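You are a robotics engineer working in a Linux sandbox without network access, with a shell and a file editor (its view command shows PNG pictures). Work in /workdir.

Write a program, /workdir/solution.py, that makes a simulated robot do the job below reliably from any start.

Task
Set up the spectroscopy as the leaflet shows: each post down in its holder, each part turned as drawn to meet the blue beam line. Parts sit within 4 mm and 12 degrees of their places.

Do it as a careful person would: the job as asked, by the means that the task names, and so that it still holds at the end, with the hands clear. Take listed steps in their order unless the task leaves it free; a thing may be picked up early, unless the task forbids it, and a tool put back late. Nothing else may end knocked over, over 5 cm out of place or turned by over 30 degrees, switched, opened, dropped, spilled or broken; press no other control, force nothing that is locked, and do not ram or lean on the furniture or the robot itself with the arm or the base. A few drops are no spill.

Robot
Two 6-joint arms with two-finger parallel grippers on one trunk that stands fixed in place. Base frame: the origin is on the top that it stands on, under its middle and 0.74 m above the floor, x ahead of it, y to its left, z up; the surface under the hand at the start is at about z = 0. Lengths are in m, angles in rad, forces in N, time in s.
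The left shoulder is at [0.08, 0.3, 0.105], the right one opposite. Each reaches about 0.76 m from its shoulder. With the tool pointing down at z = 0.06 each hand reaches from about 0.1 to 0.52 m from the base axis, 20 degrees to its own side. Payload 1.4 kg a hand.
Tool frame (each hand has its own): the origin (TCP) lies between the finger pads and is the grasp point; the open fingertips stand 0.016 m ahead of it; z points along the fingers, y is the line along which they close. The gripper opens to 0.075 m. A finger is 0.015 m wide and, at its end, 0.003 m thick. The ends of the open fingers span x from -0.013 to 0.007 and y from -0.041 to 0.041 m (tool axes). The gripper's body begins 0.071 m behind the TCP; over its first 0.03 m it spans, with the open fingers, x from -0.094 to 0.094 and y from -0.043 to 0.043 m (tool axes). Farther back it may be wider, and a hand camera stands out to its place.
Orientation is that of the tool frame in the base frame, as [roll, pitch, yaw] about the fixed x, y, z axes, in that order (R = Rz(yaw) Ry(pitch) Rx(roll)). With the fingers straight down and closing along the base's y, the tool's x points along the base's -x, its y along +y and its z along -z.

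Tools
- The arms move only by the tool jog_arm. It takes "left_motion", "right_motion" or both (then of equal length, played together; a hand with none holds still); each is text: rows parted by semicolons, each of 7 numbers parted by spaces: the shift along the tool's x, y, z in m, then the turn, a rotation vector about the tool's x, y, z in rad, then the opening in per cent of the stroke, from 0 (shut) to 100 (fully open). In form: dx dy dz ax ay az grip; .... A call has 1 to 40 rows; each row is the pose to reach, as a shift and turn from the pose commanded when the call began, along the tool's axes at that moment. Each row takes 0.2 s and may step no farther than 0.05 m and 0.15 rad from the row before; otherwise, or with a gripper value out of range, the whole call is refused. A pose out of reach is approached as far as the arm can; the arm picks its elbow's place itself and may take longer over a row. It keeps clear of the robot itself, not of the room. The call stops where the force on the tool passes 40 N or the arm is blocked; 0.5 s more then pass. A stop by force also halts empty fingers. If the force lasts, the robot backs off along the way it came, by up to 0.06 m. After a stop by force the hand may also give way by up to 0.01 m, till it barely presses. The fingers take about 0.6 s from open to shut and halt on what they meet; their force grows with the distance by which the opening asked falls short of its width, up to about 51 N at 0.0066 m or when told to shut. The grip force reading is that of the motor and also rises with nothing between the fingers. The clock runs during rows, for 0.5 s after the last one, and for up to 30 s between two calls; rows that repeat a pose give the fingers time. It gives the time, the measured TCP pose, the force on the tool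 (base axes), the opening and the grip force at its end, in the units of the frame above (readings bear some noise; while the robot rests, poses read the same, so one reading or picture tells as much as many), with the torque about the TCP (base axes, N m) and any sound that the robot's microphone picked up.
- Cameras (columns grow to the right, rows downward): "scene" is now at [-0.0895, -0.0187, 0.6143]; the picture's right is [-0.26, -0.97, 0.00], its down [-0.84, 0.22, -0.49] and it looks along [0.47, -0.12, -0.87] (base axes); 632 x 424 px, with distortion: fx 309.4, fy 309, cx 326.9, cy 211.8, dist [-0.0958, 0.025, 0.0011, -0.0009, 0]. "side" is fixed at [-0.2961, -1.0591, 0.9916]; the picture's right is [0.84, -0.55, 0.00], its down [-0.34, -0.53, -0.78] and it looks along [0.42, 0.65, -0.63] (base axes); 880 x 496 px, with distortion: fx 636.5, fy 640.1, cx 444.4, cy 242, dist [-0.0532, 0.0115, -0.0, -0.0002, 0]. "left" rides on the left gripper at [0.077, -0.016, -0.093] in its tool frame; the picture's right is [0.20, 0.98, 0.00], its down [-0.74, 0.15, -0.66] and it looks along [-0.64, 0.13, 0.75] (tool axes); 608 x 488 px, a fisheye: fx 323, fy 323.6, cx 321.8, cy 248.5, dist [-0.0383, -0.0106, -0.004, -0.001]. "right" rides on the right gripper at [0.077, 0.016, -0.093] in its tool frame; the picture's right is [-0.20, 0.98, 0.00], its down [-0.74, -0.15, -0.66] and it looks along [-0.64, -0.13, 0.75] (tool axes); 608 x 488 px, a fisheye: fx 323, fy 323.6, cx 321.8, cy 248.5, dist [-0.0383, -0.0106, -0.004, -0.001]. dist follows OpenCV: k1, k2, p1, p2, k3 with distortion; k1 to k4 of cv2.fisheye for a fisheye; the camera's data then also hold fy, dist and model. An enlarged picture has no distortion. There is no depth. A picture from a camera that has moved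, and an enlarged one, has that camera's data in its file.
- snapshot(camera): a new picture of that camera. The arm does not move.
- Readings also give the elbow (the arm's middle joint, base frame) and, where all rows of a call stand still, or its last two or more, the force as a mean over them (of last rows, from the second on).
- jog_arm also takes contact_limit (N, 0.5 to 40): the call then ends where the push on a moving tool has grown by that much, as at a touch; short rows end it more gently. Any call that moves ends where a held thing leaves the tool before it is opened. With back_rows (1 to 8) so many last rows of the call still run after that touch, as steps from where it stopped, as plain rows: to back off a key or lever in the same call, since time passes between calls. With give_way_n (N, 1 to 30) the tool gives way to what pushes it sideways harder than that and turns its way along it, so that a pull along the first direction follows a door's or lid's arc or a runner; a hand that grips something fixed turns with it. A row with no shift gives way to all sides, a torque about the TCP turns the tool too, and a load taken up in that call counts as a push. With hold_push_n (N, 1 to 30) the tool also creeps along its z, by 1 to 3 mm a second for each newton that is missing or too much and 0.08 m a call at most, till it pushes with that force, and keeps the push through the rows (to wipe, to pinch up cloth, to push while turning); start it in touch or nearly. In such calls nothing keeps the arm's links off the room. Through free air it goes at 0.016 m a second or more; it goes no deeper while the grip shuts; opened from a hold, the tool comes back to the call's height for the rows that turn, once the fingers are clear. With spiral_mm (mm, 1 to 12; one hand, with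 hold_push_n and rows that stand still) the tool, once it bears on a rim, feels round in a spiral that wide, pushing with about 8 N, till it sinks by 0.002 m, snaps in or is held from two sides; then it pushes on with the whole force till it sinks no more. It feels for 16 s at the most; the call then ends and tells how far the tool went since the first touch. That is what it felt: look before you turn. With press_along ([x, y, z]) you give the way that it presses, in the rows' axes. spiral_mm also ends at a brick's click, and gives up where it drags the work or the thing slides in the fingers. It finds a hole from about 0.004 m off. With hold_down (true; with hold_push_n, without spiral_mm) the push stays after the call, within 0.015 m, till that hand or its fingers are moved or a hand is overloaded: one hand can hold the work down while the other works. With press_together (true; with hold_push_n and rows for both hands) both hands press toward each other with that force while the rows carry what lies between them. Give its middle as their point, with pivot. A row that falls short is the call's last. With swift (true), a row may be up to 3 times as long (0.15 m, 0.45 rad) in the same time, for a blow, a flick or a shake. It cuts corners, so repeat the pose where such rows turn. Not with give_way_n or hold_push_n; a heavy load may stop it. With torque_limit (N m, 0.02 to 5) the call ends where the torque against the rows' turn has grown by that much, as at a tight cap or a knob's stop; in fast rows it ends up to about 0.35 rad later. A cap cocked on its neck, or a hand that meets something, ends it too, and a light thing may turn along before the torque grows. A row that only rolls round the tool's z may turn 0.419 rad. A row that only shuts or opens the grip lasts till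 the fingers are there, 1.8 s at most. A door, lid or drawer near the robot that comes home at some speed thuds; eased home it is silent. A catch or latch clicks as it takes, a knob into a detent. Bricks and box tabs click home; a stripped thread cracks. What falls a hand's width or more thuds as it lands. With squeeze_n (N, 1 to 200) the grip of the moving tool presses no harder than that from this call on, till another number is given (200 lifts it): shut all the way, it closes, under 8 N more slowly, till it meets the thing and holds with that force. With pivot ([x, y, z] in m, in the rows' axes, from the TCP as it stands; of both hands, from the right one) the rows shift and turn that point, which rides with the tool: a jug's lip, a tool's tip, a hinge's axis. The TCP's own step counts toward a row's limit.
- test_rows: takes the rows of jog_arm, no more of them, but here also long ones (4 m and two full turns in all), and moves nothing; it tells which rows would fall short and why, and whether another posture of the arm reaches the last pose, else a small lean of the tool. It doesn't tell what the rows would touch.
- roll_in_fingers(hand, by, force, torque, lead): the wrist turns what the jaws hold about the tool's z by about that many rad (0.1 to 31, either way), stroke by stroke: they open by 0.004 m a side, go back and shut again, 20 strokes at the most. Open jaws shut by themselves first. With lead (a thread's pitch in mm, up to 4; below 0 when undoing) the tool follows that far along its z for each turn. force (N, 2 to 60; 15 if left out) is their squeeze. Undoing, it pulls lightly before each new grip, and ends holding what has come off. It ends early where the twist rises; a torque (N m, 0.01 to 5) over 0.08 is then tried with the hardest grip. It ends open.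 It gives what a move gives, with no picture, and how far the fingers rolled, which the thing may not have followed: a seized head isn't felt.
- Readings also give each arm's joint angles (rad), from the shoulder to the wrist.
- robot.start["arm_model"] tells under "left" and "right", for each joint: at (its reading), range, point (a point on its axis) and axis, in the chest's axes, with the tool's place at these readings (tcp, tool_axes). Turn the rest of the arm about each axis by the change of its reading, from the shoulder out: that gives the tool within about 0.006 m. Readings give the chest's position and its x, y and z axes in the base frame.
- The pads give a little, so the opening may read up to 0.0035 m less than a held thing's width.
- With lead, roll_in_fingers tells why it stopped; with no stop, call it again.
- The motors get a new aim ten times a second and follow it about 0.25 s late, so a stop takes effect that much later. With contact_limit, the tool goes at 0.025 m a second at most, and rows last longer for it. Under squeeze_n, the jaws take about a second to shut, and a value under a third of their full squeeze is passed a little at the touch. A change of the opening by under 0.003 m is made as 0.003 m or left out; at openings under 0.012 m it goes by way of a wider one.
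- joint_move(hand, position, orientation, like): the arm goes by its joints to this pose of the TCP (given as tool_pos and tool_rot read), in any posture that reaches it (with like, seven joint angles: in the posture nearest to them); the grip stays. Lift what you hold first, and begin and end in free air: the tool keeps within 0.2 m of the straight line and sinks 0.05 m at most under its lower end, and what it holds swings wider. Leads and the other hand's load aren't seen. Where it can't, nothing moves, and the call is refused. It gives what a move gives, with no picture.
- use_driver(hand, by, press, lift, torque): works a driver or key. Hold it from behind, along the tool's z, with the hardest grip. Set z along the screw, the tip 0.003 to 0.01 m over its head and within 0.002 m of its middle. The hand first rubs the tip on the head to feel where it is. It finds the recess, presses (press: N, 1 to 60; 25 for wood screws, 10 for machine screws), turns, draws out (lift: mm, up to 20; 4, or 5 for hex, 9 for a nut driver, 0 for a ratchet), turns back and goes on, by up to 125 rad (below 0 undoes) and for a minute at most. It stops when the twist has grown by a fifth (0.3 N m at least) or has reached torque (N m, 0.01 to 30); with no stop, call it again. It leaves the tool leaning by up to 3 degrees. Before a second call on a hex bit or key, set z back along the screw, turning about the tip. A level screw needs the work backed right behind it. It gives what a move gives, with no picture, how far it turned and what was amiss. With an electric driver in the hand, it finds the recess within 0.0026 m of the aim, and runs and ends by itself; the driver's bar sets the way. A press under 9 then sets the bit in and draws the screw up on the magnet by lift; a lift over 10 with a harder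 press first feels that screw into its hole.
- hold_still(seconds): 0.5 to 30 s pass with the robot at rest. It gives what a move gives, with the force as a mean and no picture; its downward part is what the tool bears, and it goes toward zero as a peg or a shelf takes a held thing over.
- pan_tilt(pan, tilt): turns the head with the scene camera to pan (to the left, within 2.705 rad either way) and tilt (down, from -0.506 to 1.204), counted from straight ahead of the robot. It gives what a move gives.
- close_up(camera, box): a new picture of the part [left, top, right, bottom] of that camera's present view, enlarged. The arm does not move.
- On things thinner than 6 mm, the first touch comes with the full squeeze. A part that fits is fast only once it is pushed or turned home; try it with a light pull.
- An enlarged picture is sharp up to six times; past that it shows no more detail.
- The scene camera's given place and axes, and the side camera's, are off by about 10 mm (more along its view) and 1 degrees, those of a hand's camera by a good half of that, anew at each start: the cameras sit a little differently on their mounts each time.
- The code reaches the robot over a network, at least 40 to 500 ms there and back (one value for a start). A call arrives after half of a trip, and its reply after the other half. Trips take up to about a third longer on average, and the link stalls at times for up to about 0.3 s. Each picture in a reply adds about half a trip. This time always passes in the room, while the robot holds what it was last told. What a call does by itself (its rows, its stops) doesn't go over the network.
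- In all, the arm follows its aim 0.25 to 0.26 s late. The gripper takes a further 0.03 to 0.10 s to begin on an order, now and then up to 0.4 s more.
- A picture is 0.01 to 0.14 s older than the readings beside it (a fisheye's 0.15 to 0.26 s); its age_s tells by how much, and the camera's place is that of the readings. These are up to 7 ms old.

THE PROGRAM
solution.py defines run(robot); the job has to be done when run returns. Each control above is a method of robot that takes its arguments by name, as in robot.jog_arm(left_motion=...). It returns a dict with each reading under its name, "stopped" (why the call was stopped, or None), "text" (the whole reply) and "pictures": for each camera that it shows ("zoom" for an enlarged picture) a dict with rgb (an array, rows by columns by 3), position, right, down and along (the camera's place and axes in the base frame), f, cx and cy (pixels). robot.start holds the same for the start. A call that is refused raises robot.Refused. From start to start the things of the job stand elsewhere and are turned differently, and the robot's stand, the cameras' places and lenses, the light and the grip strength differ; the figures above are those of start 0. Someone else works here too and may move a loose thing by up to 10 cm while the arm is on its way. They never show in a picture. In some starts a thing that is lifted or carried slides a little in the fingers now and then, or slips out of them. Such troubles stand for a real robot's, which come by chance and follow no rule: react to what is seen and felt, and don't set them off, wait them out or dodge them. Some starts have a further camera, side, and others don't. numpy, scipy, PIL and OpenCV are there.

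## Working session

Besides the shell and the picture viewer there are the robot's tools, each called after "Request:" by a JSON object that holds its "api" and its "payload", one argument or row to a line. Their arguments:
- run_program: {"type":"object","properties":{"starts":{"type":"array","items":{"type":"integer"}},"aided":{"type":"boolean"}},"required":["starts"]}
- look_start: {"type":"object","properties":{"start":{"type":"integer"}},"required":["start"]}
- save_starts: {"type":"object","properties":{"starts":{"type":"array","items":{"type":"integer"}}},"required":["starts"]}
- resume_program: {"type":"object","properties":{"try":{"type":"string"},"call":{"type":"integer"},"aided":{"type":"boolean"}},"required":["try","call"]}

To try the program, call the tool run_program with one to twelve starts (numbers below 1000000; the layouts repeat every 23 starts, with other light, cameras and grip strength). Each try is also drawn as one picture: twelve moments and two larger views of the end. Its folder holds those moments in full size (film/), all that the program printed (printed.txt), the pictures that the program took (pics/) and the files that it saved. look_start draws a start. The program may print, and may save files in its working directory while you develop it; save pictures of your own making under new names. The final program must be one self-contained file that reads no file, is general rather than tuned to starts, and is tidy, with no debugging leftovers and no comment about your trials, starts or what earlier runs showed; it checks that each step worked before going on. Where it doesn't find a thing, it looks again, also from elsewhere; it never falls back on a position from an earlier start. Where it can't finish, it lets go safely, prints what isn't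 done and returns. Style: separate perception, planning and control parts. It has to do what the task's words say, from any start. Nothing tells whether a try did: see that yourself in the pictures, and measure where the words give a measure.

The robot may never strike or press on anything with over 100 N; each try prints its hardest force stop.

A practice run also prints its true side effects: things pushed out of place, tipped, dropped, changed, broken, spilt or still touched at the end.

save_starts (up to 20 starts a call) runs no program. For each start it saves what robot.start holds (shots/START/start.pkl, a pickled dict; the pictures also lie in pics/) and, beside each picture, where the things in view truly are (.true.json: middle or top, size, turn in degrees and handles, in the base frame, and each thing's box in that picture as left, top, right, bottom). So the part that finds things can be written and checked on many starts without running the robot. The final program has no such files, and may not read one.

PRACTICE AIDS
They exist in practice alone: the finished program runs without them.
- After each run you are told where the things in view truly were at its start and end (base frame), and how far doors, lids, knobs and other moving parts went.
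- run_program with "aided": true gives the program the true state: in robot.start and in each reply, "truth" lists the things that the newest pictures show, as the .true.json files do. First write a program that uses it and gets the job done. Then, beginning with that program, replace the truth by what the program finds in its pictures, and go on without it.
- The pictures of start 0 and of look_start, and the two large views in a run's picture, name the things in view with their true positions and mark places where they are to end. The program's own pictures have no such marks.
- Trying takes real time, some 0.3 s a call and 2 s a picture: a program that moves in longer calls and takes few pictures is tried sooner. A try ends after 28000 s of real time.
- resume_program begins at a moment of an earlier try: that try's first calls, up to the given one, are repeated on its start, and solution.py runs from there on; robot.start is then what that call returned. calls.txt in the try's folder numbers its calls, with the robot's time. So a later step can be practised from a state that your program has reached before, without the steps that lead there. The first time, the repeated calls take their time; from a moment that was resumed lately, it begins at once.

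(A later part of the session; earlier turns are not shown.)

```bash
cd /workdir; wc -l src/*.py; cat env.sh; cat dev/wrapper.py; cat dev/tracer.py; cat dev/ed.py
```

```text
   189 src/arm.py
    77 src/body.py
   109 src/calib.py
   148 src/fit.py
   131 src/geom.py
    43 src/goals.py
   210 src/hands.py
   170 src/job.py
    71 src/kin.py
   191 src/parts.py
   288 src/plan.py
   314 src/scout.py
   102 src/search.py
   181 src/shape.py
   145 src/space.py
   175 src/view.py
   289 src/world.py
  2833 total
export PYTHONPATH=$PYTHONPATH:/workdir/dev:/workdir/src OMP_NUM_THREADS=1 OPENBLAS_NUM_THREADS=1; cd /workdir/dev
import os; os.environ['OMP_NUM_THREADS']=os.environ['OPENBLAS_NUM_THREADS']='1'
import sys; sys.path[:0]=['/workdir/dev','/workdir/src']
import tracer, job, builtins
def run(robot):
    job.print=lambda *a:(builtins.print(*a),tracer.log('PRINT',*a))
    tracer.pickle.dump({k:v for k,v in robot.start.items() if k!='pictures'},open('start.pkl','wb'))
    try: job.run(robot)
    finally: tracer.finish()
"""dev logging behind the trace() hook; the log goes to log.txt in the run's folder"""
import time,pickle,os
from job import *
np.set_printoptions(precision=1,suppress=True,linewidth=200)
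T0=time.time(); F=open('log.txt','w'); N=[0]; CLOCK=[0]; MOVES=[]; ST=[0]
def log(*a): print('[%4.0f %4.0f]'%(time.time()-T0,CLOCK[0]),*a,file=F,flush=True)
def e6(e): return '%s %s'%(e[:3]*1e3,np.degrees(e[3:]))
def packed(view): p=view.__dict__; return {k:(cv2.imencode('.png',p[k])[1] if k=='rgb' else p[k]) for k in('rgb','size','focal','centre','lens','dist','stated','pose')}
def shot(view,things,tag,extra=None):
    N[0]+=1; name='v%03d_%s'%(N[0],tag.replace(' ',''))
    p=view.__dict__; pickle.dump(({k:(cv2.imencode('.png',p[k])[1] if k=='rgb' else p[k]) for k in('rgb','size','focal','centre','lens','dist','stated','pose')},[(k,w) for k,w in things],extra),open(name+'.pkl','wb')); return name
def dump_world(s,name):
    W=s.world; pickle.dump(dict(board=W.board,stands=[(STANDS.index(t.shape),t.pose) for t in W.stands],leaflet=[t.pose for t in W.leaflet],parts=[(p.kind.name,p.pose) for p in W.parts],models=[(a.model.errors,a.model.camera) for a in s.arms]),open(name,'wb'))
def describe(t):
    T=t.target; return '%s%s w%d/%d/%d lean %d/%d %s'%(t.arm.side[0].upper(),'~' if t.swing is not None else '',t.grasp.width*1e3,t.openings[0]*1e3,t.openings[1]*1e3,*(np.degrees(np.arccos(-(p.pose@t.grasp.tool)[2,2])) for p in(t.source,T)),'goal' if T.final else 'H%d'%T.holder if T.holder is not None else 'table')
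def hook(tag,*a):
    if tag=='move':
        arm,path,leads,r=a; start=arm.aim; pressing=False; arm.force=np.array(r[arm.side+'_force']); CLOCK[0]=r.get('time',0); want=arm.chain.forward(path[-1]); e=pose_error(arm.chain.forward(arm.q),want,np.zeros(3))
        MOVES.append((arm.side,start,arm.lead,np.array(path),np.array(leads),arm.q.copy(),arm.held is not None,arm.force,arm.width))
        bad=r['stopped'] or 'out of reach' in r['text']
        log('   mv',arm.side[0],len(path),'d %.1f'%(gap(arm.chain.forward(start),want)[0]*1e3),'err',e6(e),'F',arm.force,'w %.1f'%(arm.width*1e3),'P' if pressing else '',('!! %s | %s'%(r['stopped'],[l for l in r['text'].split('\n') if 'reach' in l or 'stop' in l.lower()])) if bad else '',[l for l in r['text'].split('\n') if 'sound' in l.lower() or 'heard' in l] or '')
    elif tag=='cand': log('  cand',a[0],a[1],'%.2f %.2f w%.1f'%a[2:5],a[5].centre*1e3)
    elif tag=='fixture': log('  fixture %.2f'%a[0],None if a[1] is None else a[1][:2,3]*1e3)
    elif tag=='calshot': log('  calshot %.2f'%a[0])
    elif tag=='calibrated':
        m=a[0].model; log('calibrated',a[0].side,m.errors*1e3,(m.camera-m.stated_camera)[:3,3]*1e3)
        log('    res',np.array([np.linalg.norm(pose_error(m.tool(q)@m.camera,c,p)[:3]) for q,c,p in m.sightings])*1e3)
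    elif tag=='world':
        s=a[0]
        if not os.path.exists('standpoints.pkl'): pickle.dump([([packed(v) for v in vs],[b if not isinstance(b,Thing) else (1 if b.shape is FINGERS[1] else -1,b.pose) for b in bs]) for vs,bs in a[1]],open('standpoints.pkl','wb'))
        dump_world(s,'world%d.pkl'%N[0]); log('world',len(s.world.stands),len(s.world.leaflet),[(k.name,c) for k,c in missing_kinds(s.world)])
        for p in s.world.parts: log('    ',p.kind.name,p.centre*1e3,p.pose[2,:3],round(np.degrees(heading(p.pose))))
    elif tag=='dots': arm,cam,point=a; log('  dots',e6(pose_error(cam,arm.tool@arm.model.camera,apply(inverse(cam),point))))
    elif tag=='update':
        v,p,g,sc,ins=a; log('  update',p.kind.name,'%.2f sight %.2f'%(sc,ins),e6(pose_error(g.pose,p.pose,p.shape.middle)),'at',g.centre*1e3,shot(v,[(p.kind.name,g.pose)],p.kind.name))
    elif tag=='closed': arm,p,g,t=a; log(' closed',p.kind.name,'width %.1f of %.1f'%(arm.width*1e3,g.width*1e3),e6(pose_error(arm.tool,t,PAD)))
    elif tag=='steady': ST[0]=a[0]
    elif tag=='inhand':
        arm,v,w,f,sc=a; log('  inhand %.2f %.2f'%(ST[0],sc)+' SLID'*f,e6(pose_error(inverse(arm.tool)@w,arm.hold,arm.held.shape.middle)),shot(v,[(arm.held.kind.name,w)],'held',(arm.tool,arm.width,arm.hold)))
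    elif tag=='down': log(' down to %.1f'%(a[1]*1e3),e6(a[2]),'F',a[0].force)
    elif tag=='plan':
        log('PLAN',a[0],'%.1f'%a[1][0],', '.join(map(describe,a[1][2])))
    elif tag=='permits':
        if 'short' in a[0]: log('   refused',a[0][a[0].index('('):][:90])
    elif tag=='route':
        if a[1]>.001 or a[0]>16: log('   route',a[0],'lack %.1f'%(a[1]*1e3))
    elif tag=='registered':
        if np.abs(a[0][:3,3]).max()>0: log('  registered',a[0][:3,3]*1e3,a[1])
    elif tag=='holders': log('  holders',a[0],np.round(a[1]*100).astype(int))
    elif tag=='review': log('  review',a[0].kind.name,'%.2f w%.1f'%a[2:4],e6(pose_error(a[1].pose,a[0].pose,a[0].shape.middle)))
    elif tag=='error': import traceback; log('ERROR',traceback.format_exc())
    else: log(tag,*a)
HOOK[0]=hook
def finish(): import resource; log('RSS',resource.getrusage(0).ru_maxrss//1024,'CPU',round(time.process_time())); pickle.dump(MOVES,open('moves.pkl','wb'))
def sub(f,a,b):
    f='/workdir/src/%s.py'%f if '/' not in f else f
    s=open(f).read(); assert s.count(a)==1,(f,s.count(a),a); open(f,'w').write(s.replace(a,b,1))
```

```bash
cd /workdir; cat src/arm.py src/space.py
```

```text
from calib import *
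#--
# ======================================================================
# Control: one arm
# ======================================================================

# Friction makes each joint trail its command by about TRAIL. A tremor that dies away cancels that.
TRAIL = np.array([4.5, 11, 7, 8, 7, 7]) * 1e-3
TREMOR = np.array([2.2, -1.8, 1.4, -1.1, 0.8, -0.5, 0])
TREMOR_SIGNS = np.array([(1, 1, a, b, c, 1) for a in SIGNS for b in SIGNS for c in SIGNS])


class Arm:
    """Moves an arm by joint angles. Its aim is where it would come to rest, if nothing held it."""

    def __init__(self, robot, side):
        self.robot, self.side = robot, side
        self.chain = Chain(robot.start["arm_model"][side], np.array(robot.start["chest position"]))
        self.model = ArmModel(self.chain, 1 if side == "left" else -1)
        self.correction, self.opening = np.eye(4), STROKE
        self.held = self.grasp = self.hold = self.first_hold = self.hold_width = None
        self.lens = View(robot.start["pictures"][side])
        self.read(robot.start)
        self.aim, self.lead = self.q, np.zeros(6)

    def read(self, reply):
        """Takes in a reply. Its tool pose tells the joint angles more finely than their own readings."""
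        rounded = np.array(reply[self.side + "_joint angles"])[self.chain.used]
        rotation = Rotation.from_euler("xyz", reply[self.side + "_tool_rot"]).as_matrix()
        fine = self.chain.solve(pose(reply[self.side + "_tool_pos"], rotation))[0]
        self.q = fine if np.abs(fine - rounded).max() < 0.03 else rounded
        self.width, self.stopped = reply[self.side + "_width"], reply.get("stopped")

    @property
    def tool(self):
        """True pose of the fingers."""
        return self.correction @ self.model.tool(self.q)

    def solve(self, tools):
        return self.model.solve(inverse(self.correction) @ tools)

    def balls(self, q=None):
        """Balls that cover the arm and its hand, as it stands or at other joint angles."""
        q = self.q if q is None else q
        hand = moved_balls(self.model.tool(q), hand_balls(self.width, self.model.camera))
        return np.r_[arm_balls(self.chain, q), hand[hand[:, 3] > 0]]

    def look(self):
        """A new picture from the hand."""
        view = View(self.robot.snapshot(camera=self.side)["pictures"][self.side])
        view.pose = self.tool @ self.model.camera
        return view

    def fingers(self, tool=None, width=None):
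        tool, width = self.tool if tool is None else tool, width or self.width
        return [Thing(FINGERS[sign], tool @ pose(Y * sign * width / 2), halo=1.2 * MM) for sign in SIGNS]

    def share_in_sight(self, q, points):
        """The share of the points that the hand's camera would see from other joint angles."""
        tool = self.model.tool(q)
        self.lens.pose = tool @ self.model.camera
        return 1 - hidden(self.lens, points, self.fingers(tool, self.opening)).mean()

    def motion(self, path, opening):
        """The argument that gives the robot a path of joint angles as rows."""
        rows = inverse(self.chain.forward(self.aim + self.lead)) @ self.chain.forward(path)
        texts, turned = [], np.zeros(3)
        for row in rows:
            short = turn_vector(row)
            turned = min((short, short - 2 * np.pi * unit(short)), key=lambda way: np.linalg.norm(way - turned))
            texts.append(" ".join(f"{value:.5f}" for value in (*row[:3, 3], *turned, 100 * opening / STROKE)))
        return {self.side + "_motion": ";".join(texts)}

    def permits(self, path, opening=None):
        """Whether the robot itself finds a path in reach and clear of its body."""
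        path = path[np.linspace(0, len(path) - 1, min(len(path), 40)).round().astype(int)]
        try:
            reply = self.robot.test_rows(**self.motion(path, self.opening if opening is None else opening))
        except self.robot.Refused:
            return True
        trace('permits', reply["text"])
        return "fall short" not in reply["text"]

    def send(self, aims, leads, **options):
        """Commands joint angles, each with its lead. Tells whether all of them were run."""
        for first in range(0, len(aims), 30):
            some_aims, some_leads = aims[first:first + 30], leads[first:first + 30]
            try:
                reply = self.robot.jog_arm(**self.motion(some_aims + some_leads, self.opening), **options)
            except self.robot.Refused as refusal:
                raise Barred(f"a move was refused: {refusal}") from None
            self.read(reply)
            trace('move', self, some_aims, some_leads, reply)
            self.aim, self.lead = some_aims[-1], some_leads[-1]
            if reply["stopped"] or "out of reach" in reply["text"]:
                self.aim, self.lead = self.q, np.zeros(6)
                return False
        return True

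    def follow(self, path, touching=False, trembling=False, calm=True):
        """Runs through joint angles, and calms the joints' friction at the end.

        Unless the hand is touching something, the next move counts from where this one got to."""
        sways = self.chain.forward(path[-1] + TRAIL * TREMOR_SIGNS) - self.chain.forward(path[-1])
        tremor = TRAIL * TREMOR_SIGNS[np.linalg.norm(sways[:, :3] @ (0, 0, 0.04, 1), axis=1).argmin()]
        leads = [self.lead]
        for step in np.diff(np.r_[[self.aim], path], axis=0):
            leads.append(np.sign(step) * TRAIL + (leads[-1] - np.sign(step) * TRAIL) * np.exp(-np.abs(step) / 0.003))
        leads = 1.8 * np.outer((-1) ** np.arange(len(path), 0, -1), tremor) if trembling else np.array(leads[1:])
        if calm:
            ending = TREMOR[2 * trembling:]
            path, leads = np.r_[path, [path[-1]] * len(ending)], np.r_[leads, np.outer(ending, tremor)]
        done = self.send(np.array(path), leads)
        if not touching:
            self.aim = self.q
        return done

    def paced(self, corners, pace):
        """Rows along straight lines through joint angles, easing in and out; pace 1 is the fastest."""
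        corners = np.r_[[self.aim], corners]
        fine = np.concatenate([np.linspace(a, b, 10, endpoint=False) for a, b in zip(corners, corners[1:])]
                              + [corners[-1:]])
        tools = self.chain.forward(fine)
        effort = np.max([np.linalg.norm(np.diff(tools[:, :3, 3], axis=0), axis=1) / 0.034,
                         np.linalg.norm(np.diff(tools[:, :3, :3], axis=0), axis=(1, 2)) / (0.105 * np.sqrt(2)),
                         np.abs(np.diff(fine, axis=0)).max(1) / 0.105], axis=0) / pace
        length = np.r_[0, np.cumsum(effort + 1e-9)]
        steps = np.r_[0.5, np.ones(max(int(np.ceil(length[-1] - 1)), 0)), 0.5] if length[-1] > 0.5 else np.ones(1)
        marks = np.cumsum(steps) * length[-1] / steps.sum()
        return np.transpose([np.interp(marks, length, angles) for angles in fine.T])

    def travel(self, corners, pace=1.0, **manner):
        return self.follow(self.paced(corners, pace), **manner)

    def along(self, tools, pace=0.3, **manner):
        """Moves the fingers through poses."""
        corners, margins = self.solve(np.array(tools))
        if margins.min() < -0.01 or np.abs(np.diff(np.r_[[self.aim], corners], axis=0)).max() > 1.0:
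            raise Barred("the arm can't follow the line")
        return self.travel(corners, pace, **manner)

    def straight(self, target, pace=0.3, **manner):
        start = self.correction @ self.model.tool(self.aim)
        return self.along([blend(start, target, share) for share in np.linspace(0, 1, 6)[1:]], pace, **manner)

    def settle(self, target, point, tolerance):
        """Corrects the fingers' pose till a point that rides with them is where it should be."""
        for _ in range(3):
            error = pose_error(self.tool, target, point)
            if np.linalg.norm(error[:3] * (1, 1, 0.6)) < tolerance and np.linalg.norm(error[3:]) < 20 * tolerance:
                break
            self.straight(target)

    def grip(self, opening, **options):
        """Opens or shuts the fingers, and waits till they have stopped."""
        self.opening = float(np.clip(opening, 0, STROKE))
        self.send(np.array([self.aim] * 2), np.array([self.lead] * 2), **options)
        for _ in range(5):
            width = self.width
            if opening > 0 and abs(width - self.opening) < 2 * MM:
                break
            self.send(self.aim[None], self.lead[None])
            if abs(self.width - width) < 0.4 * MM:
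                break

    def back_off(self, distance):
        """Draws the fingers back along their length, as far as the arm can."""
        tools = np.array([self.tool @ pose(-Z * distance * share) for share in np.linspace(0.2, 1, 5)])
        limits = self.chain.limits
        self.travel(np.clip(self.solve(tools)[0], limits[:, 0] + 0.02, limits[:, 1] - 0.02), 0.3)

    def take(self, part, grasp, hold):
        """Notes that the fingers hold a part, whose pose in the tool frame is given."""
        self.held, self.grasp, self.hold_width, part.held = part, grasp, self.width, True
        self.hold = self.first_hold = hold

    def release(self):
        if self.held:
            self.held.held, self.held = False, None

    def check_hold(self):
        """Raises Lost if the fingers have closed on nothing."""
        part = self.held
        if part and self.stopped:
            self.grip(0.0)
        if part and self.width < min(self.hold_width - 6 * MM, 0.5 * self.hold_width):
            part.pose = self.tool @ self.hold
            self.release()
            raise Lost(part, "slipped out of the fingers")
from arm import *
#--
# ======================================================================
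# Planning, part 1: free space and paths
# ======================================================================

PARK = np.array([0, -0.8, 1.85, 0.55, 1.57, -1.3])
ROOMY = 25 * MM
ABOVE_ALL = 0.13


def borne(gaps):
    """Gaps to what bears a part count for more, as they are well known and a touch does no harm."""
    return 3 * gaps + 2 * MM


class Space:
    """What one arm has to keep clear of, with the other arm parked."""

    def __init__(self, world, arm, other, ignored=(), carriers=()):
        self.arm, self.carriers, self.feet = arm, carriers, [arm.chain.base, other.chain.base]
        self.things = world.things(but=[*ignored, arm.held, *world.feet])
        self.others = np.r_[POLE_BALLS, other.balls(PARK)]
        places = np.array([thing.centre for thing in world.parts + world.stands] + [(0.52, 0, 0)])
        self.low = np.array([-0.45, min(-0.52, places[:, 1].min() - 0.19)])
        self.high = np.array([max(0.66, places[:, 0].max() + 0.07), max(0.52, places[:, 1].max() + 0.19)])

    def room(self, balls):
        """Clearance, up to ROOMY, of each set of balls (sets, balls, 4)."""
        centres, radii = balls[..., :3].reshape(-1, 3), balls[..., 3].ravel()
        room = np.minimum(centres[:, :2] - self.low, self.high - centres[:, :2]).min(1) + ROOMY / 2
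        room = np.minimum(np.minimum(room - radii, borne(centres[:, 2] - radii)), ROOMY)
        squares, low, high = (centres ** 2).sum(1), centres.min(0) - radii.max(), centres.max(0) + radii.max()
        for thing in self.things:
            centre, reach = thing.centre, thing.shape.radius + ROOMY
            if np.all((centre + reach > low) & (centre - reach < high)):
                near = np.flatnonzero(squares - 2 * centres @ centre + centre @ centre < (reach + radii) ** 2)
                gaps = thing.shape.distances(apply(inverse(thing.pose), centres[near])) - radii[near]
                room[near] = np.minimum(room[near], borne(gaps) if thing in self.carriers else gaps)
        return room.reshape(balls.shape[:2]).min(1)

    def gaps(self, q, opening, load=None):
        """At joint angles (n, 6): the gaps to things, to the robot itself and to the table's top.

        A load is given as points in the tool frame."""
        balls = hand_balls(opening, self.arm.model.camera)
        outer = np.r_[balls[balls[:, 3] > 0], balls[balls[:, 3] == 0][::9]]
        if load is not None:
            load = np.c_[load, np.full(len(load), 1.5 * MM)]
            balls, outer = np.r_[balls, load], np.r_[outer, load[:18]]
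        tools = self.arm.correction @ self.arm.model.tool(q)
        hand, outer, links = moved_balls(tools, balls), moved_balls(tools, outer), arm_balls(self.arm.chain, q)
        own = [ball_gaps(np.concatenate([outer, links], 1), self.others), ball_gaps(outer, links[:, :6]) + 5 * MM]
        own += [(FOOT_HULL.depths(outer[..., :3] - foot).min(-1) - outer[..., 3]).min(1) for foot in self.feet]
        return np.array([np.minimum(self.room(hand), self.room(links)), np.min(own, axis=0),
                         (hand[..., 2] - hand[..., 3]).min(1)])

    def clearance(self, q, opening, load=None):
        return self.gaps(q, opening, load)[:2].min(0)

    def raised(self, q, height):
        """Joint angles with the arm swung up at the shoulder."""
        reach = np.linalg.norm((self.arm.chain.forward(q)[:3, 3] - self.arm.chain.base)[:2])
        return q - np.eye(6)[1] * height / max(reach, 0.25)

    def hoisted(self, q, height, outward=0.0):
        """Joint angles with the wrist higher, the hand leaning no more than it has to."""
        chain, tool = self.arm.chain, self.arm.chain.forward(q)
        shift = Z * height + outward * unit((tool[:3, 3] - chain.base) * (1, 1, 0))
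        return np.clip(chain.solve(shifted(tool, shift))[0], chain.limits[:, 0] + 0.06, chain.limits[:, 1] - 0.06)

    def detours(self, start, goal, random):
        """Lists of joint angles to go by, the short and plain ones first."""
        heights = (0, 0.05), (0.05, 0), (0.05, 0.05), (0.04, 0.1), (0.1, 0.04), (0.1, 0.1), (0.15, 0.15), (0.22, 0.22)
        plain = [[]] + [[lift(start, a), lift(goal, b)] for lift in (self.raised, self.hoisted) for a, b in heights]
        yield from sorted(plain, key=lambda vias: np.abs(np.diff([start, *vias, goal], axis=0)).max(1).sum())
        limits, model = self.arm.chain.limits, self.arm.model
        for k in range(160):
            ends = []
            for q in (start, goal):
                height, backed = random.uniform(0.02, 0.2), model.solve(model.tool(q) @ pose(-Z * random.uniform(0, 0.07)))
                ends.append([backed[0]] * int(backed[1] > 0.03 and k % 3 == 0))
                q = ends[-1][0] if ends[-1] else q
                ends[-1].append(self.hoisted(q, height, random.normal() * 0.05) if random.random() < 0.6
                                else self.raised(q, height))
            middle = ((ends[0][-1] + ends[1][-1]) / 2 if k % 2 else PARK) + random.normal(size=6) * 0.35
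            yield ends[0] + [np.clip(middle, limits[:, 0] + 0.1, limits[:, 1] - 0.1)] * (k % 4 != 0) + ends[1][::-1]

    def route(self, goal, random):
        """Corners of a free path to the given joint angles, above all loose parts except near its ends."""
        arm = self.arm
        load = None if arm.held is None else apply(arm.hold, arm.held.shape.hull_points)
        opening, ends = max(arm.opening, arm.width), np.array([arm.aim, goal])
        end_gaps, end_places = self.gaps(ends, opening, load), arm.model.tool(ends)[:, None, :3, 3]
        best, best_lack = None, np.inf
        for number, vias in enumerate(self.detours(*ends, random)):
            corners = np.array([arm.aim, *vias, goal])
            path = np.concatenate([np.linspace(a, b, int(np.abs(b - a).max() / 0.04) + 4)
                                   for a, b in zip(corners, corners[1:])])
            tools = arm.model.tool(path)
            margins = arm.model.solve(tools)[1]
            if margins.min() < min(0.04, *margins[[0, -1]]) - 0.005:
                continue
            away = tools[:, :3, 3] - end_places
            far, aside = np.linalg.norm(away, axis=2), np.linalg.norm(away[..., :2], axis=2)
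            wanted = (end_gaps[..., None] - MM + np.array([0.15 * far, 0.15 * far, 0.9 * aside - 0.01])).min(1)
            lacks = np.minimum(wanted, [[18 * MM], [30 * MM], [ABOVE_ALL]]) - self.gaps(path, opening, load)
            lack = (lacks.max(1) * (1, 0.5, 0.12)).max()
            if lack < best_lack and (lack > 10 * MM or arm.permits(path)):
                best, best_lack = corners[1:], lack
            if best_lack <= (0.5 * MM if number < 16 else 4 * MM):
                break
        trace('route', number, best_lack)
        if best_lack > 10 * MM:
            raise Barred("there is no free path")
        return best

    def viewpoints(self, target, distances, count, random):
        """Joint angles, far apart, from which the hand's camera sees a point of the table."""
        arm, size = self.arm, 6000
        chain, offset = arm.chain, target - arm.chain.base
        q = random.uniform((-0.8, -0.7, 0.5, 1.9, 0.95, -1.9), (0.8, 1.1, 2.4, 3.4, 2.2, 1.9), (size, 6))
        q[:, 0] += chain.sense * np.arctan2(offset[1], max(offset[0], 0.1))
        q[:, 3] -= q[:, 1] + q[:, 2]
        tools = arm.model.tool(q)
        cameras = tools @ arm.model.camera
        sight = target - cameras[:, :3, 3]
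        distance, local = np.linalg.norm(sight, axis=1), (unit(sight)[:, None] @ cameras[:, :3, :3])[:, 0]
        cost = (np.linalg.norm(local - (0, -0.2, 0.98), axis=1) * 2 + unit(sight)[:, 2]
                + 8 * np.abs(distance - np.clip(distance, *distances)))
        cost[arm.model.solve(tools)[1] < 0.1] = np.inf
        order = np.argsort(cost)[:600]
        order = order[np.all(self.gaps(q[order], STROKE).T > (20 * MM, 35 * MM, ABOVE_ALL + 0.02), axis=1)][:60]
        chosen = list(order[:1])
        while 0 < len(chosen) < min(count, len(order)):
            apart = np.linalg.norm((q[order, None] - q[chosen]) * (2, 1.5, 1.5, 1.5, 1.5, 0.5), axis=2).min(1)
            chosen.append(order[np.argmax(apart - cost[order])])
        return list(q[chosen])


def ball_gaps(balls, others):
    """Least gap between each set of balls (sets, n, 4) and other balls, one set of them or one for each."""
    a, b = balls[..., :3], others[..., :3]
    squares = (a * a).sum(-1)[..., None] + (b * b).sum(-1)[..., None, :] - 2 * a @ np.swapaxes(b, -1, -2)
    return (np.sqrt(np.abs(squares)) - balls[:, :, None, 3] - others[..., None, :, 3]).min((1, 2))
```

```bash
cd /workdir; cat src/plan.py src/goals.py
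```

```text
from space import *
#--
# ======================================================================
# Planning, part 2: grasps, and the transfers that take a part to its place
# ======================================================================

BACK = 38 * MM
TIGHT = 2.5 * MM
TRANSFER_COST = 3.0
# How much wider than a part the fingers open, and where on their pads they take it, each with its cost.
SLACKS = ((16 * MM, 0.0), (8 * MM, 1.0))
PAD_POINTS = ((PAD, 0.0), (np.array([-0.5, 0, 11]) * MM, 0.9), (np.array([0.5, 0, 14.5]) * MM, 3.0))


class Grasp:
    """A pose of the tool in a part's frame. The part's own shape leaves the fingers so much slack."""

    def __init__(self, tool, width, slack, cost):
        self.tool, self.width, self.slack, self.cost = tool, width, slack, cost


@lru_cache(maxsize=None)
def grasps_of(kind):
    """Every way, in steps of 15 degrees, to bring the fingers to one of a kind's grips."""
    grasps, shape, camera = [], kind.shape, pose((0.077, 0, -0.094))

    def is_clear(tool, balls):
        centres = apply(tool, balls[:, :3])
        near = np.all(np.abs(centres - shape.middle) < shape.high - shape.middle + 1.2 * balls[:, 3:] + MM, axis=1)
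        return not near.any() or (shape.distances(centres[near]) - 1.2 * balls[near, 3]).min() > MM

    def is_flat(point, axis, width, along):
        faces = point - 6 * MM * along + np.outer(SIGNS, axis) * width / 2
        return shape.depths(faces).min(1).max() < 0.7 * MM

    for point, axis, width, cost in kind.grips:
        shut = hand_balls(width + 3 * MM, camera)
        sweeps = [np.concatenate([hand_balls(width + slack * share, camera) - (0, 0, back, 0) for share in (0.6, 1)
                                  for back in (0, 7 * MM, 15 * MM, 25 * MM, BACK)]) for slack, _ in SLACKS]
        first = unit(np.cross(axis, X if abs(axis[0]) < 0.9 else Y))
        for closing, along in ((s * axis, turn(axis * k * np.pi / 12) @ first) for s in SIGNS for k in range(24)):
            axes = np.c_[np.cross(closing, along), closing, along]
            for pad, surcharge in PAD_POINTS[:2 + is_flat(point, axis, width, along)]:
                tool = pose(point - axes @ pad, axes)
                if (along[2] < 0.3 or not kind.has_post or not kind.stands) and is_clear(tool, shut):
                    slack = next((slack for (slack, _), sweep in zip(SLACKS, sweeps) if is_clear(tool, sweep)), None)
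                    grasps += [Grasp(tool, width, slack, cost + surcharge)] if slack else []
    return grasps


class Place:
    """A pose in which a part may be left: in a holder (by number), on carriers, or loose."""

    def __init__(self, where, cost=0.0, holder=None, carriers=(), final=False):
        self.pose, self.cost, self.holder, self.carriers, self.final = where, cost, holder, carriers, final
        self.lift = 41 * MM if holder is not None else 30 * MM


class Rating:
    """What each grasp costs each arm at a place: to hold the part there (0), and to lift it too (1).

    Till an entry is checked for room, its cost is the least that it could be."""

    def __init__(self, place, count):
        self.place, self.costs = place, np.full((2, 2, count), np.inf)
        self.q, self.openings = np.zeros((3, 2, count, 6), np.float32), np.zeros((2, count))
        self.checked, self.batch = np.zeros((2, count), bool), 8


class Transfer:
    """One grasp of one arm takes a part from place to place, or swings it round in its holder."""

    def __init__(self, arm, grasp, source, target, openings, cost=0.0, swing=None):
        self.arm, self.grasp, self.source, self.target = arm, grasp, source, target
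        self.openings, self.cost, self.swing = openings, cost, swing


def holder_of(world, part):
    """Number of the holder that a part's post is in, or None."""
    local = inverse(world.board) @ part.pose
    distances = np.linalg.norm(HOLDERS - local[:2, 3], axis=1)
    inside = distances.min() < 5 * MM and local[2, 2] > 0.98 and local[2, 3] < HOLDER_TOP - 5 * MM
    return int(distances.argmin()) if part.kind.has_post and inside else None


def in_holder(world, number, yaw):
    return world.board @ pose((*HOLDERS[number], HOLDER_FLOOR), turn(Z * yaw))


class Planner:
    """Finds the cheapest chain of transfers that brings one part to one of its goals.

    Shunned are tool poses (arm, pose, cost) at which something went wrong before. Ignored things count as absent."""

    def __init__(self, world, arms, space_of, part, shunned, ignored=()):
        self.world, self.arms, self.space_of, self.part = world, arms, space_of, part
        self.shunned, self.ignored, self.grasps = shunned, [part, *ignored], list(grasps_of(part.kind))
        self.bearer = next((arm for arm in arms if arm.held is part), None)
        if self.bearer:
            self.grasps.append(Grasp(inverse(self.bearer.hold), self.bearer.grasp.width, self.bearer.grasp.slack, 0.0))
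        self.tools, self.widths, self.slacks, self.own_costs = (
            np.array([getattr(grasp, name) for grasp in self.grasps]) for name in ("tool", "width", "slack", "cost"))
        self.start = self.rate(Place(part.pose, holder=None if self.bearer else holder_of(world, part),
                                     carriers=world.under(part)))
        self.riders = [rider for rider in world.riders(part) if rider not in ignored]
        if self.riders:
            self.start.costs[1] = np.inf
        if self.bearer:
            self.start.costs[:], self.start.checked[:] = np.inf, True
            self.start.costs[1, arms.index(self.bearer), -1] = 0

    def rate(self, place):
        """Rates the grasps at a place by reach, by lean and by how flatly the camera looks."""
        rating, tools = Rating(place, len(self.grasps)), place.pose @ self.tools
        tips = np.array([(x, y, 15.5, 0) for x in (-5.3, 6.6) for y in (-1, 1)]) * MM
        heights = [moved_balls(tools, balls)[..., 2] - balls[:, 3] for balls in (tips, HAND_CORNERS)]
        floor = BOARD_TOP if place.holder is not None else 0.0
        numbers = np.flatnonzero((heights[0].min(1) - np.abs(tools[:, 2, 1]) * self.widths / 2 > floor)
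                                 & (heights[1].min(1) > floor) & (tools[:, 2, 2] < -0.07))
        tools = tools[numbers]
        for side, arm in enumerate(self.arms):
            q, margins = arm.model.solve(np.array([tools, tools @ pose(-Z * BACK), pose(Z * place.lift) @ tools]))
            margins = np.minimum.accumulate(np.where(np.abs(q - q[0]).max(2) < 0.8, margins, -1))[1:]
            cost = (np.arccos(-tools[:, 2, 2].clip(-1, 1)) / 0.9) ** 2 + self.own_costs[numbers] / 2
            cost += 1.2 * ramp(tools[:, 2, :3] @ unit(arm.model.camera[:3, 3] - PAD), 0.65, 0.25)
            for tool, surcharge in ((tool, surcharge) for other, tool, surcharge in self.shunned if other is arm):
                apart = np.linalg.norm((tools - tool)[:, :3] / (0.6, 0.6, 0.6, 0.03), axis=(1, 2))
                cost = cost + surcharge * np.exp(-apart ** 2)
            rating.q[:, side, numbers] = q
            rating.costs[:, side, numbers] = np.where(margins > 0.03, cost + 1.5 * ramp(margins, 0.15, 0.03), np.inf)
        return rating

    def check(self, rating, side, order):
        """Adds the cost of lacking room and sight to a batch of an arm's grasps, taken in this order."""
        numbers = order[~rating.checked[side, order] & np.isfinite(rating.costs[0, side, order])][:rating.batch]
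        rating.checked[side, numbers], rating.batch = True, min(2 * rating.batch, 128)
        arm, place = self.arms[side], rating.place
        space, least = self.space_of(arm, self.ignored, place.carriers), np.full((2, len(numbers)), np.inf)
        for slack, surcharge in SLACKS:
            openings = np.minimum(self.widths[numbers] + slack, STROKE)
            worth = (self.slacks[numbers] >= slack) & (least[1] > surcharge + 0.5)
            for opening in np.unique(openings[worth]):
                some = np.flatnonzero(worth & (openings == opening))
                q = rating.q[:, side, numbers[some]].reshape(-1, 6).astype(float)
                room, own = np.minimum.accumulate(space.gaps(q, opening)[:2].reshape(2, 3, -1), axis=1)[:, 1:]
                costs = 5 * ramp(room, 15 * MM, TIGHT) ** 2 + 5 * ramp(own, 30 * MM, 0) ** 2 + surcharge
                costs[(room < TIGHT) | (own < 0)] = np.inf
                better = (costs[1] < least[1, some]) | (np.isinf(least[1, some]) & (costs[0] < least[0, some]))
                least[:, some[better]], rating.openings[side, numbers[some[better]]] = costs[:, better], opening
        lens, tools = arm.model.camera[:3, 3], place.pose @ self.tools[numbers]
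        sight = np.array([(*(lens + share * (PAD - lens)), (4 + 10 * share) * MM) for share in (0.25, 0.4, 0.55, 0.7)])
        least += 4 * ramp(space.room(moved_balls(tools, sight)), 0, -10 * MM)
        if place.holder is not None or place.final:
            cameras = arm.model.tool(rating.q[2, side, numbers].astype(float)) @ arm.model.camera
            sights = apply(self.world.board, DOTS) - cameras[:, None, :3, 3]
            dots = ((unit(sights) @ cameras[:, :3, 2:3])[..., 0] > 0.8).sum(1)
            least += 2 * ramp(dots, 25, 5)
        rating.costs[:, side, numbers] += least

    def cost_of_picking(self):
        while True:
            costs = self.start.costs[1]
            side, number = np.unravel_index(np.argmin(costs), costs.shape)
            if self.start.checked[side, number] or np.isinf(costs[side, number]):
                return costs[side, number]
            self.check(self.start, side, np.argsort(costs[side], kind="stable"))

    def links(self, source, ratings):
        """The best transfer from a rated place to each of the others: (target, cost, costs, ratings passed, swing)."""
        for target in ratings:
            yield target, source.costs[1] + target.costs[1], [source, target], None
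        ring = [rating for rating in ratings if rating.place.holder == source.place.holder is not None]
        for sign in SIGNS:
            swings = [(sign * (heading(r.place.pose) - heading(source.place.pose)) + 0.01) % (2 * np.pi) - 0.01
                      for r in ring]
            passed, last_swing, worst = [source], 0.0, source.costs[0]
            for swing, target in sorted(zip(swings, ring), key=lambda pair: pair[0]):
                if swing - last_swing > 0.6:
                    break
                steady = np.abs(target.q[0] - passed[-1].q[0]).max(2) < 1.0
                worst = np.where(steady, np.maximum(worst, target.costs[0]), np.inf)
                passed, last_swing = passed + [target], swing
                yield target, source.costs[0] + worst + 0.2 * swing - 1.0, passed, sign * swing

    def shortest(self, ratings, limit):
        """Cost and links of the cheapest chain by the ratings as they stand."""
        chains, done = {self.start: (0.0, [])}, set()
        to_come = TRANSFER_COST - 1 + min(rating.costs[0].min() for rating in ratings if rating.place.final), 0.0
        while len(done) < len(chains):
            source = min((r for r in chains if r not in done), key=lambda r: chains[r][0] + to_come[r.place.final])
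            cost, chain = chains[source]
            if source.place.final:
                return cost, chain
            done.add(source)
            for target, costs, passed, swing in self.links(source, ratings):
                total = cost + TRANSFER_COST + costs.min() + target.place.cost
                if total + to_come[target.place.final] < limit and total < chains.get(target, (np.inf,))[0]:
                    chains[target] = (total, chain + [(costs, passed, swing)])
        return np.inf, []

    def cheapest(self, ratings, limit=60.0):
        """Checks the room along the cheapest chain till one holds. Gives its cost and its transfers."""
        while True:
            cost, chain = self.shortest(ratings, limit)
            transfers, sure = [], True
            for costs, passed, swing in chain:
                side, number = np.unravel_index(np.argmin(costs), costs.shape)
                for rating in passed:
                    if not rating.checked[side, number]:
                        self.check(rating, side, np.argsort(costs[side], kind="stable"))
                        sure = False
                ends = passed[0], passed[-1]
                transfers.append(Transfer(self.arms[side], self.grasps[number], *(end.place for end in ends),
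                                          [end.openings[side, number] for end in ends], costs[side, number], swing))
            if sure:
                return cost, transfers

    def is_free(self, place, margin):
        points, holder = apply(place.pose, self.part.shape.hull_points), place.holder
        passed = [self.world.plate, *self.ignored, *self.riders, *place.carriers]
        return all(thing.shape.distances(apply(inverse(thing.pose), points)).min() > margin
                   for thing in self.world.things(but=passed + ([] if holder is None else [self.world.holders[holder]]))
                   if np.linalg.norm(thing.centre - points[0]) < thing.shape.radius + 0.15)

    def holder_places(self, number, yaws, cost):
        places = [Place(in_holder(self.world, number, yaw), cost, number) for yaw in yaws]
        return [place for place in places if self.is_free(place, 3 * MM)]

    def table_spots(self):
        """Free spots of the table, among the things that are known to stand on it."""
        things, kind = self.world.things(but=[self.part]), self.part.kind
        hull = ConvexHull([thing.centre[:2] for thing in things + [self.part]] + self.world.trodden).equations
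        spots, chosen = grid_over(((0.15, 0.55), (-0.6, 0.6)), 0.02), []
        spots = spots[(spots[:, :2] @ hull[:, :2].T + hull[:, 2]).max(1) < 0]
        room = np.min([thing.shape.distances(apply(inverse(thing.pose), spots + Z * z)) for thing in things
                       for z in (0.02, 0.07)], axis=0)
        room = np.minimum(room - kind.shape.radius, 0.05)
        for wish in [self.part.centre] + [(x, y * s, 0) for x, y in ((0.25, 0.05), (0.35, 0.35)) for s in SIGNS]:
            apart = np.min([np.linalg.norm(spots - other, axis=1) for other in chosen + [Z]], axis=0)
            chosen.append(spots[np.argmax(room - 0.15 * np.linalg.norm(spots - wish, axis=1) - (apart < 0.08))])
        return chosen

    def table_places(self):
        """Places on the table, with the part lying as it does or, by a quarter turn at most, nearer to its usual way."""
        shape, kind, up = self.part.shape, self.part.kind, self.part.pose[2, :3]
        rests = [rest @ twin[:3, :3] for rest in kind.usual_rests + kind.other_rests for twin in kind.symmetries]
        steady = [rest for rest in rests if not kind.has_post or rest[2, 2] < 0.9]
        present = max(steady, key=lambda rest: rest[2] @ up)
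        usual = kind.usual_rests[0] if not kind.has_post or not kind.stands else present
        between = max(steady, key=lambda rest: min(rest[2] @ up, rest[2] @ usual[2]))
        chosen = [usual] if kind.name == "cell" and abs(up[0]) < 0.5 else [present, between, usual]
        chosen = [rest for k, rest in enumerate(chosen) if all(rest[2] @ other[2] < 0.99 for other in chosen[:k])]
        poses = [pose(spot - rotation @ shape.middle * (1, 1, 0) - Z * lowest(shape, pose(rotation=rotation)), rotation)
                 for spot in self.table_spots() for rotation in (spin @ rest for rest in chosen for spin in spins(8))]
        places = [Place(where, 6.0 if kind.has_post and up[2] > 0.9 else 1.5) for where in poses]
        return [place for place in places if self.is_free(place, 10 * MM) and PLATE.distances(
            apply(inverse(self.world.board) @ place.pose, shape.hull_points) * (1, 1, 0) + Z * 0.015).min() > 5 * MM]

    def spare_places(self, barred=None):
        """Places to leave the part in for a while: empty holders other than the barred one, and the table."""
        taken = [barred] + [holder_of(self.world, part) for part in self.world.parts if not part.held]
        numbers = [number for number in range(len(HOLDERS)) if number not in taken and self.part.kind.has_post]
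        return [place for number in numbers
                for place in self.holder_places(number, np.arange(6) * np.pi / 3, 1.0)] + self.table_places()

    def leave(self, places):
        """Transfers that bring the part to any one of the places."""
        ratings = [self.rate(Place(p.pose, p.cost, p.holder, p.carriers, final=True)) for p in places]
        transfers = self.cheapest(ratings)[1] if places else []
        for transfer in transfers:
            transfer.target = next(place for place in places if place.pose is transfer.target.pose)
        return transfers

    def plan(self, goals, thorough):
        """Cost and transfers to one of the goals, by way of other places only where that pays."""
        if not self.is_free(goals[0], MM):
            return np.inf, []
        ratings, own = [self.rate(goal) for goal in goals], goals[0].holder
        best = self.cheapest(ratings)
        if own is not None and (best[0] > TRANSFER_COST + 5 or self.start.place.holder == own):
            yaw = heading(inverse(self.world.board) @ goals[0].pose)
            yaws = [yaw + k * np.pi / 6 for k in range(12) if k % (12 // self.part.kind.fold)]
            ratings += [self.rate(place) for place in self.holder_places(own, yaws, 0.0)]
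            best = self.cheapest(ratings)
        if thorough and best[0] > 2 * TRANSFER_COST + 6 and np.isfinite(self.start.costs[1]).any():
            ratings += [self.rate(place) for place in self.spare_places(own)]
            best = self.cheapest(ratings, min(best[0] + 0.01, 60.0))
        return best
from plan import *
#--
# ======================================================================
# Planning, part 3: what the leaflet asks for
# ======================================================================

def nearest_twin(part, wanted):
    """Among the poses that look the same as a part's, the one nearest to a wanted pose."""
    where = min((part.pose @ twin for twin in part.kind.symmetries), key=lambda p: gap(p, wanted)[1])
    if part.kind.name == "cell":
        roll = turn_vector(inverse(where) @ wanted)[0]
        where = where @ turned_about(np.eye(4), part.shape.middle, turn(X * roll))
    return where


def misfit(part, goal):
    """How far a part is from a goal, as a share of what is aimed at, which is well inside the task's limits."""
    error = pose_error(nearest_twin(part, goal), goal, part.shape.middle)
    return max(np.linalg.norm(error[:2]) / (3 * MM), error[2] / (3 * MM), -error[2] / (6 * MM),
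               np.linalg.norm(error[3:]) / 0.1)


def goals_of(world, name):
    """The places that meet a step of the leaflet; none, while the part that bears them is not set up."""
    kind, seat, degrees = STEPS[name]
    if kind.has_post:
        number = int(np.argmin(np.linalg.norm(HOLDERS - np.array(seat) * MM, axis=1)))
        return [Place(in_holder(world, number, np.radians(degrees)) @ twin, holder=number, final=True)
                for twin in kind.symmetries]
    carriers = [part_of(world, other, 2.0) for other in seat[1:]]
    if not all(carriers):
        return []
    period = 2 * np.pi / carriers[0].kind.fold
    drawn = heading(world.board) + np.radians(degrees) - heading(carriers[0].pose)
    where = carriers[0].pose @ pose(Z * seat[0] * MM, turn(Z * period * round(drawn / period)))
    where[2, 3] = HOLDER_FLOOR + seat[0] * MM
    return [Place(where @ twin, carriers=carriers, final=True) for twin in kind.symmetries]


def part_of(world, name, tolerance):
    """The part that meets a step of the leaflet, or None."""
    return next((part for goal in goals_of(world, name)[:1] for part in world.parts
                 if part.kind is STEPS[name][0] and not part.held and misfit(part, goal.pose) < tolerance), None)
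```

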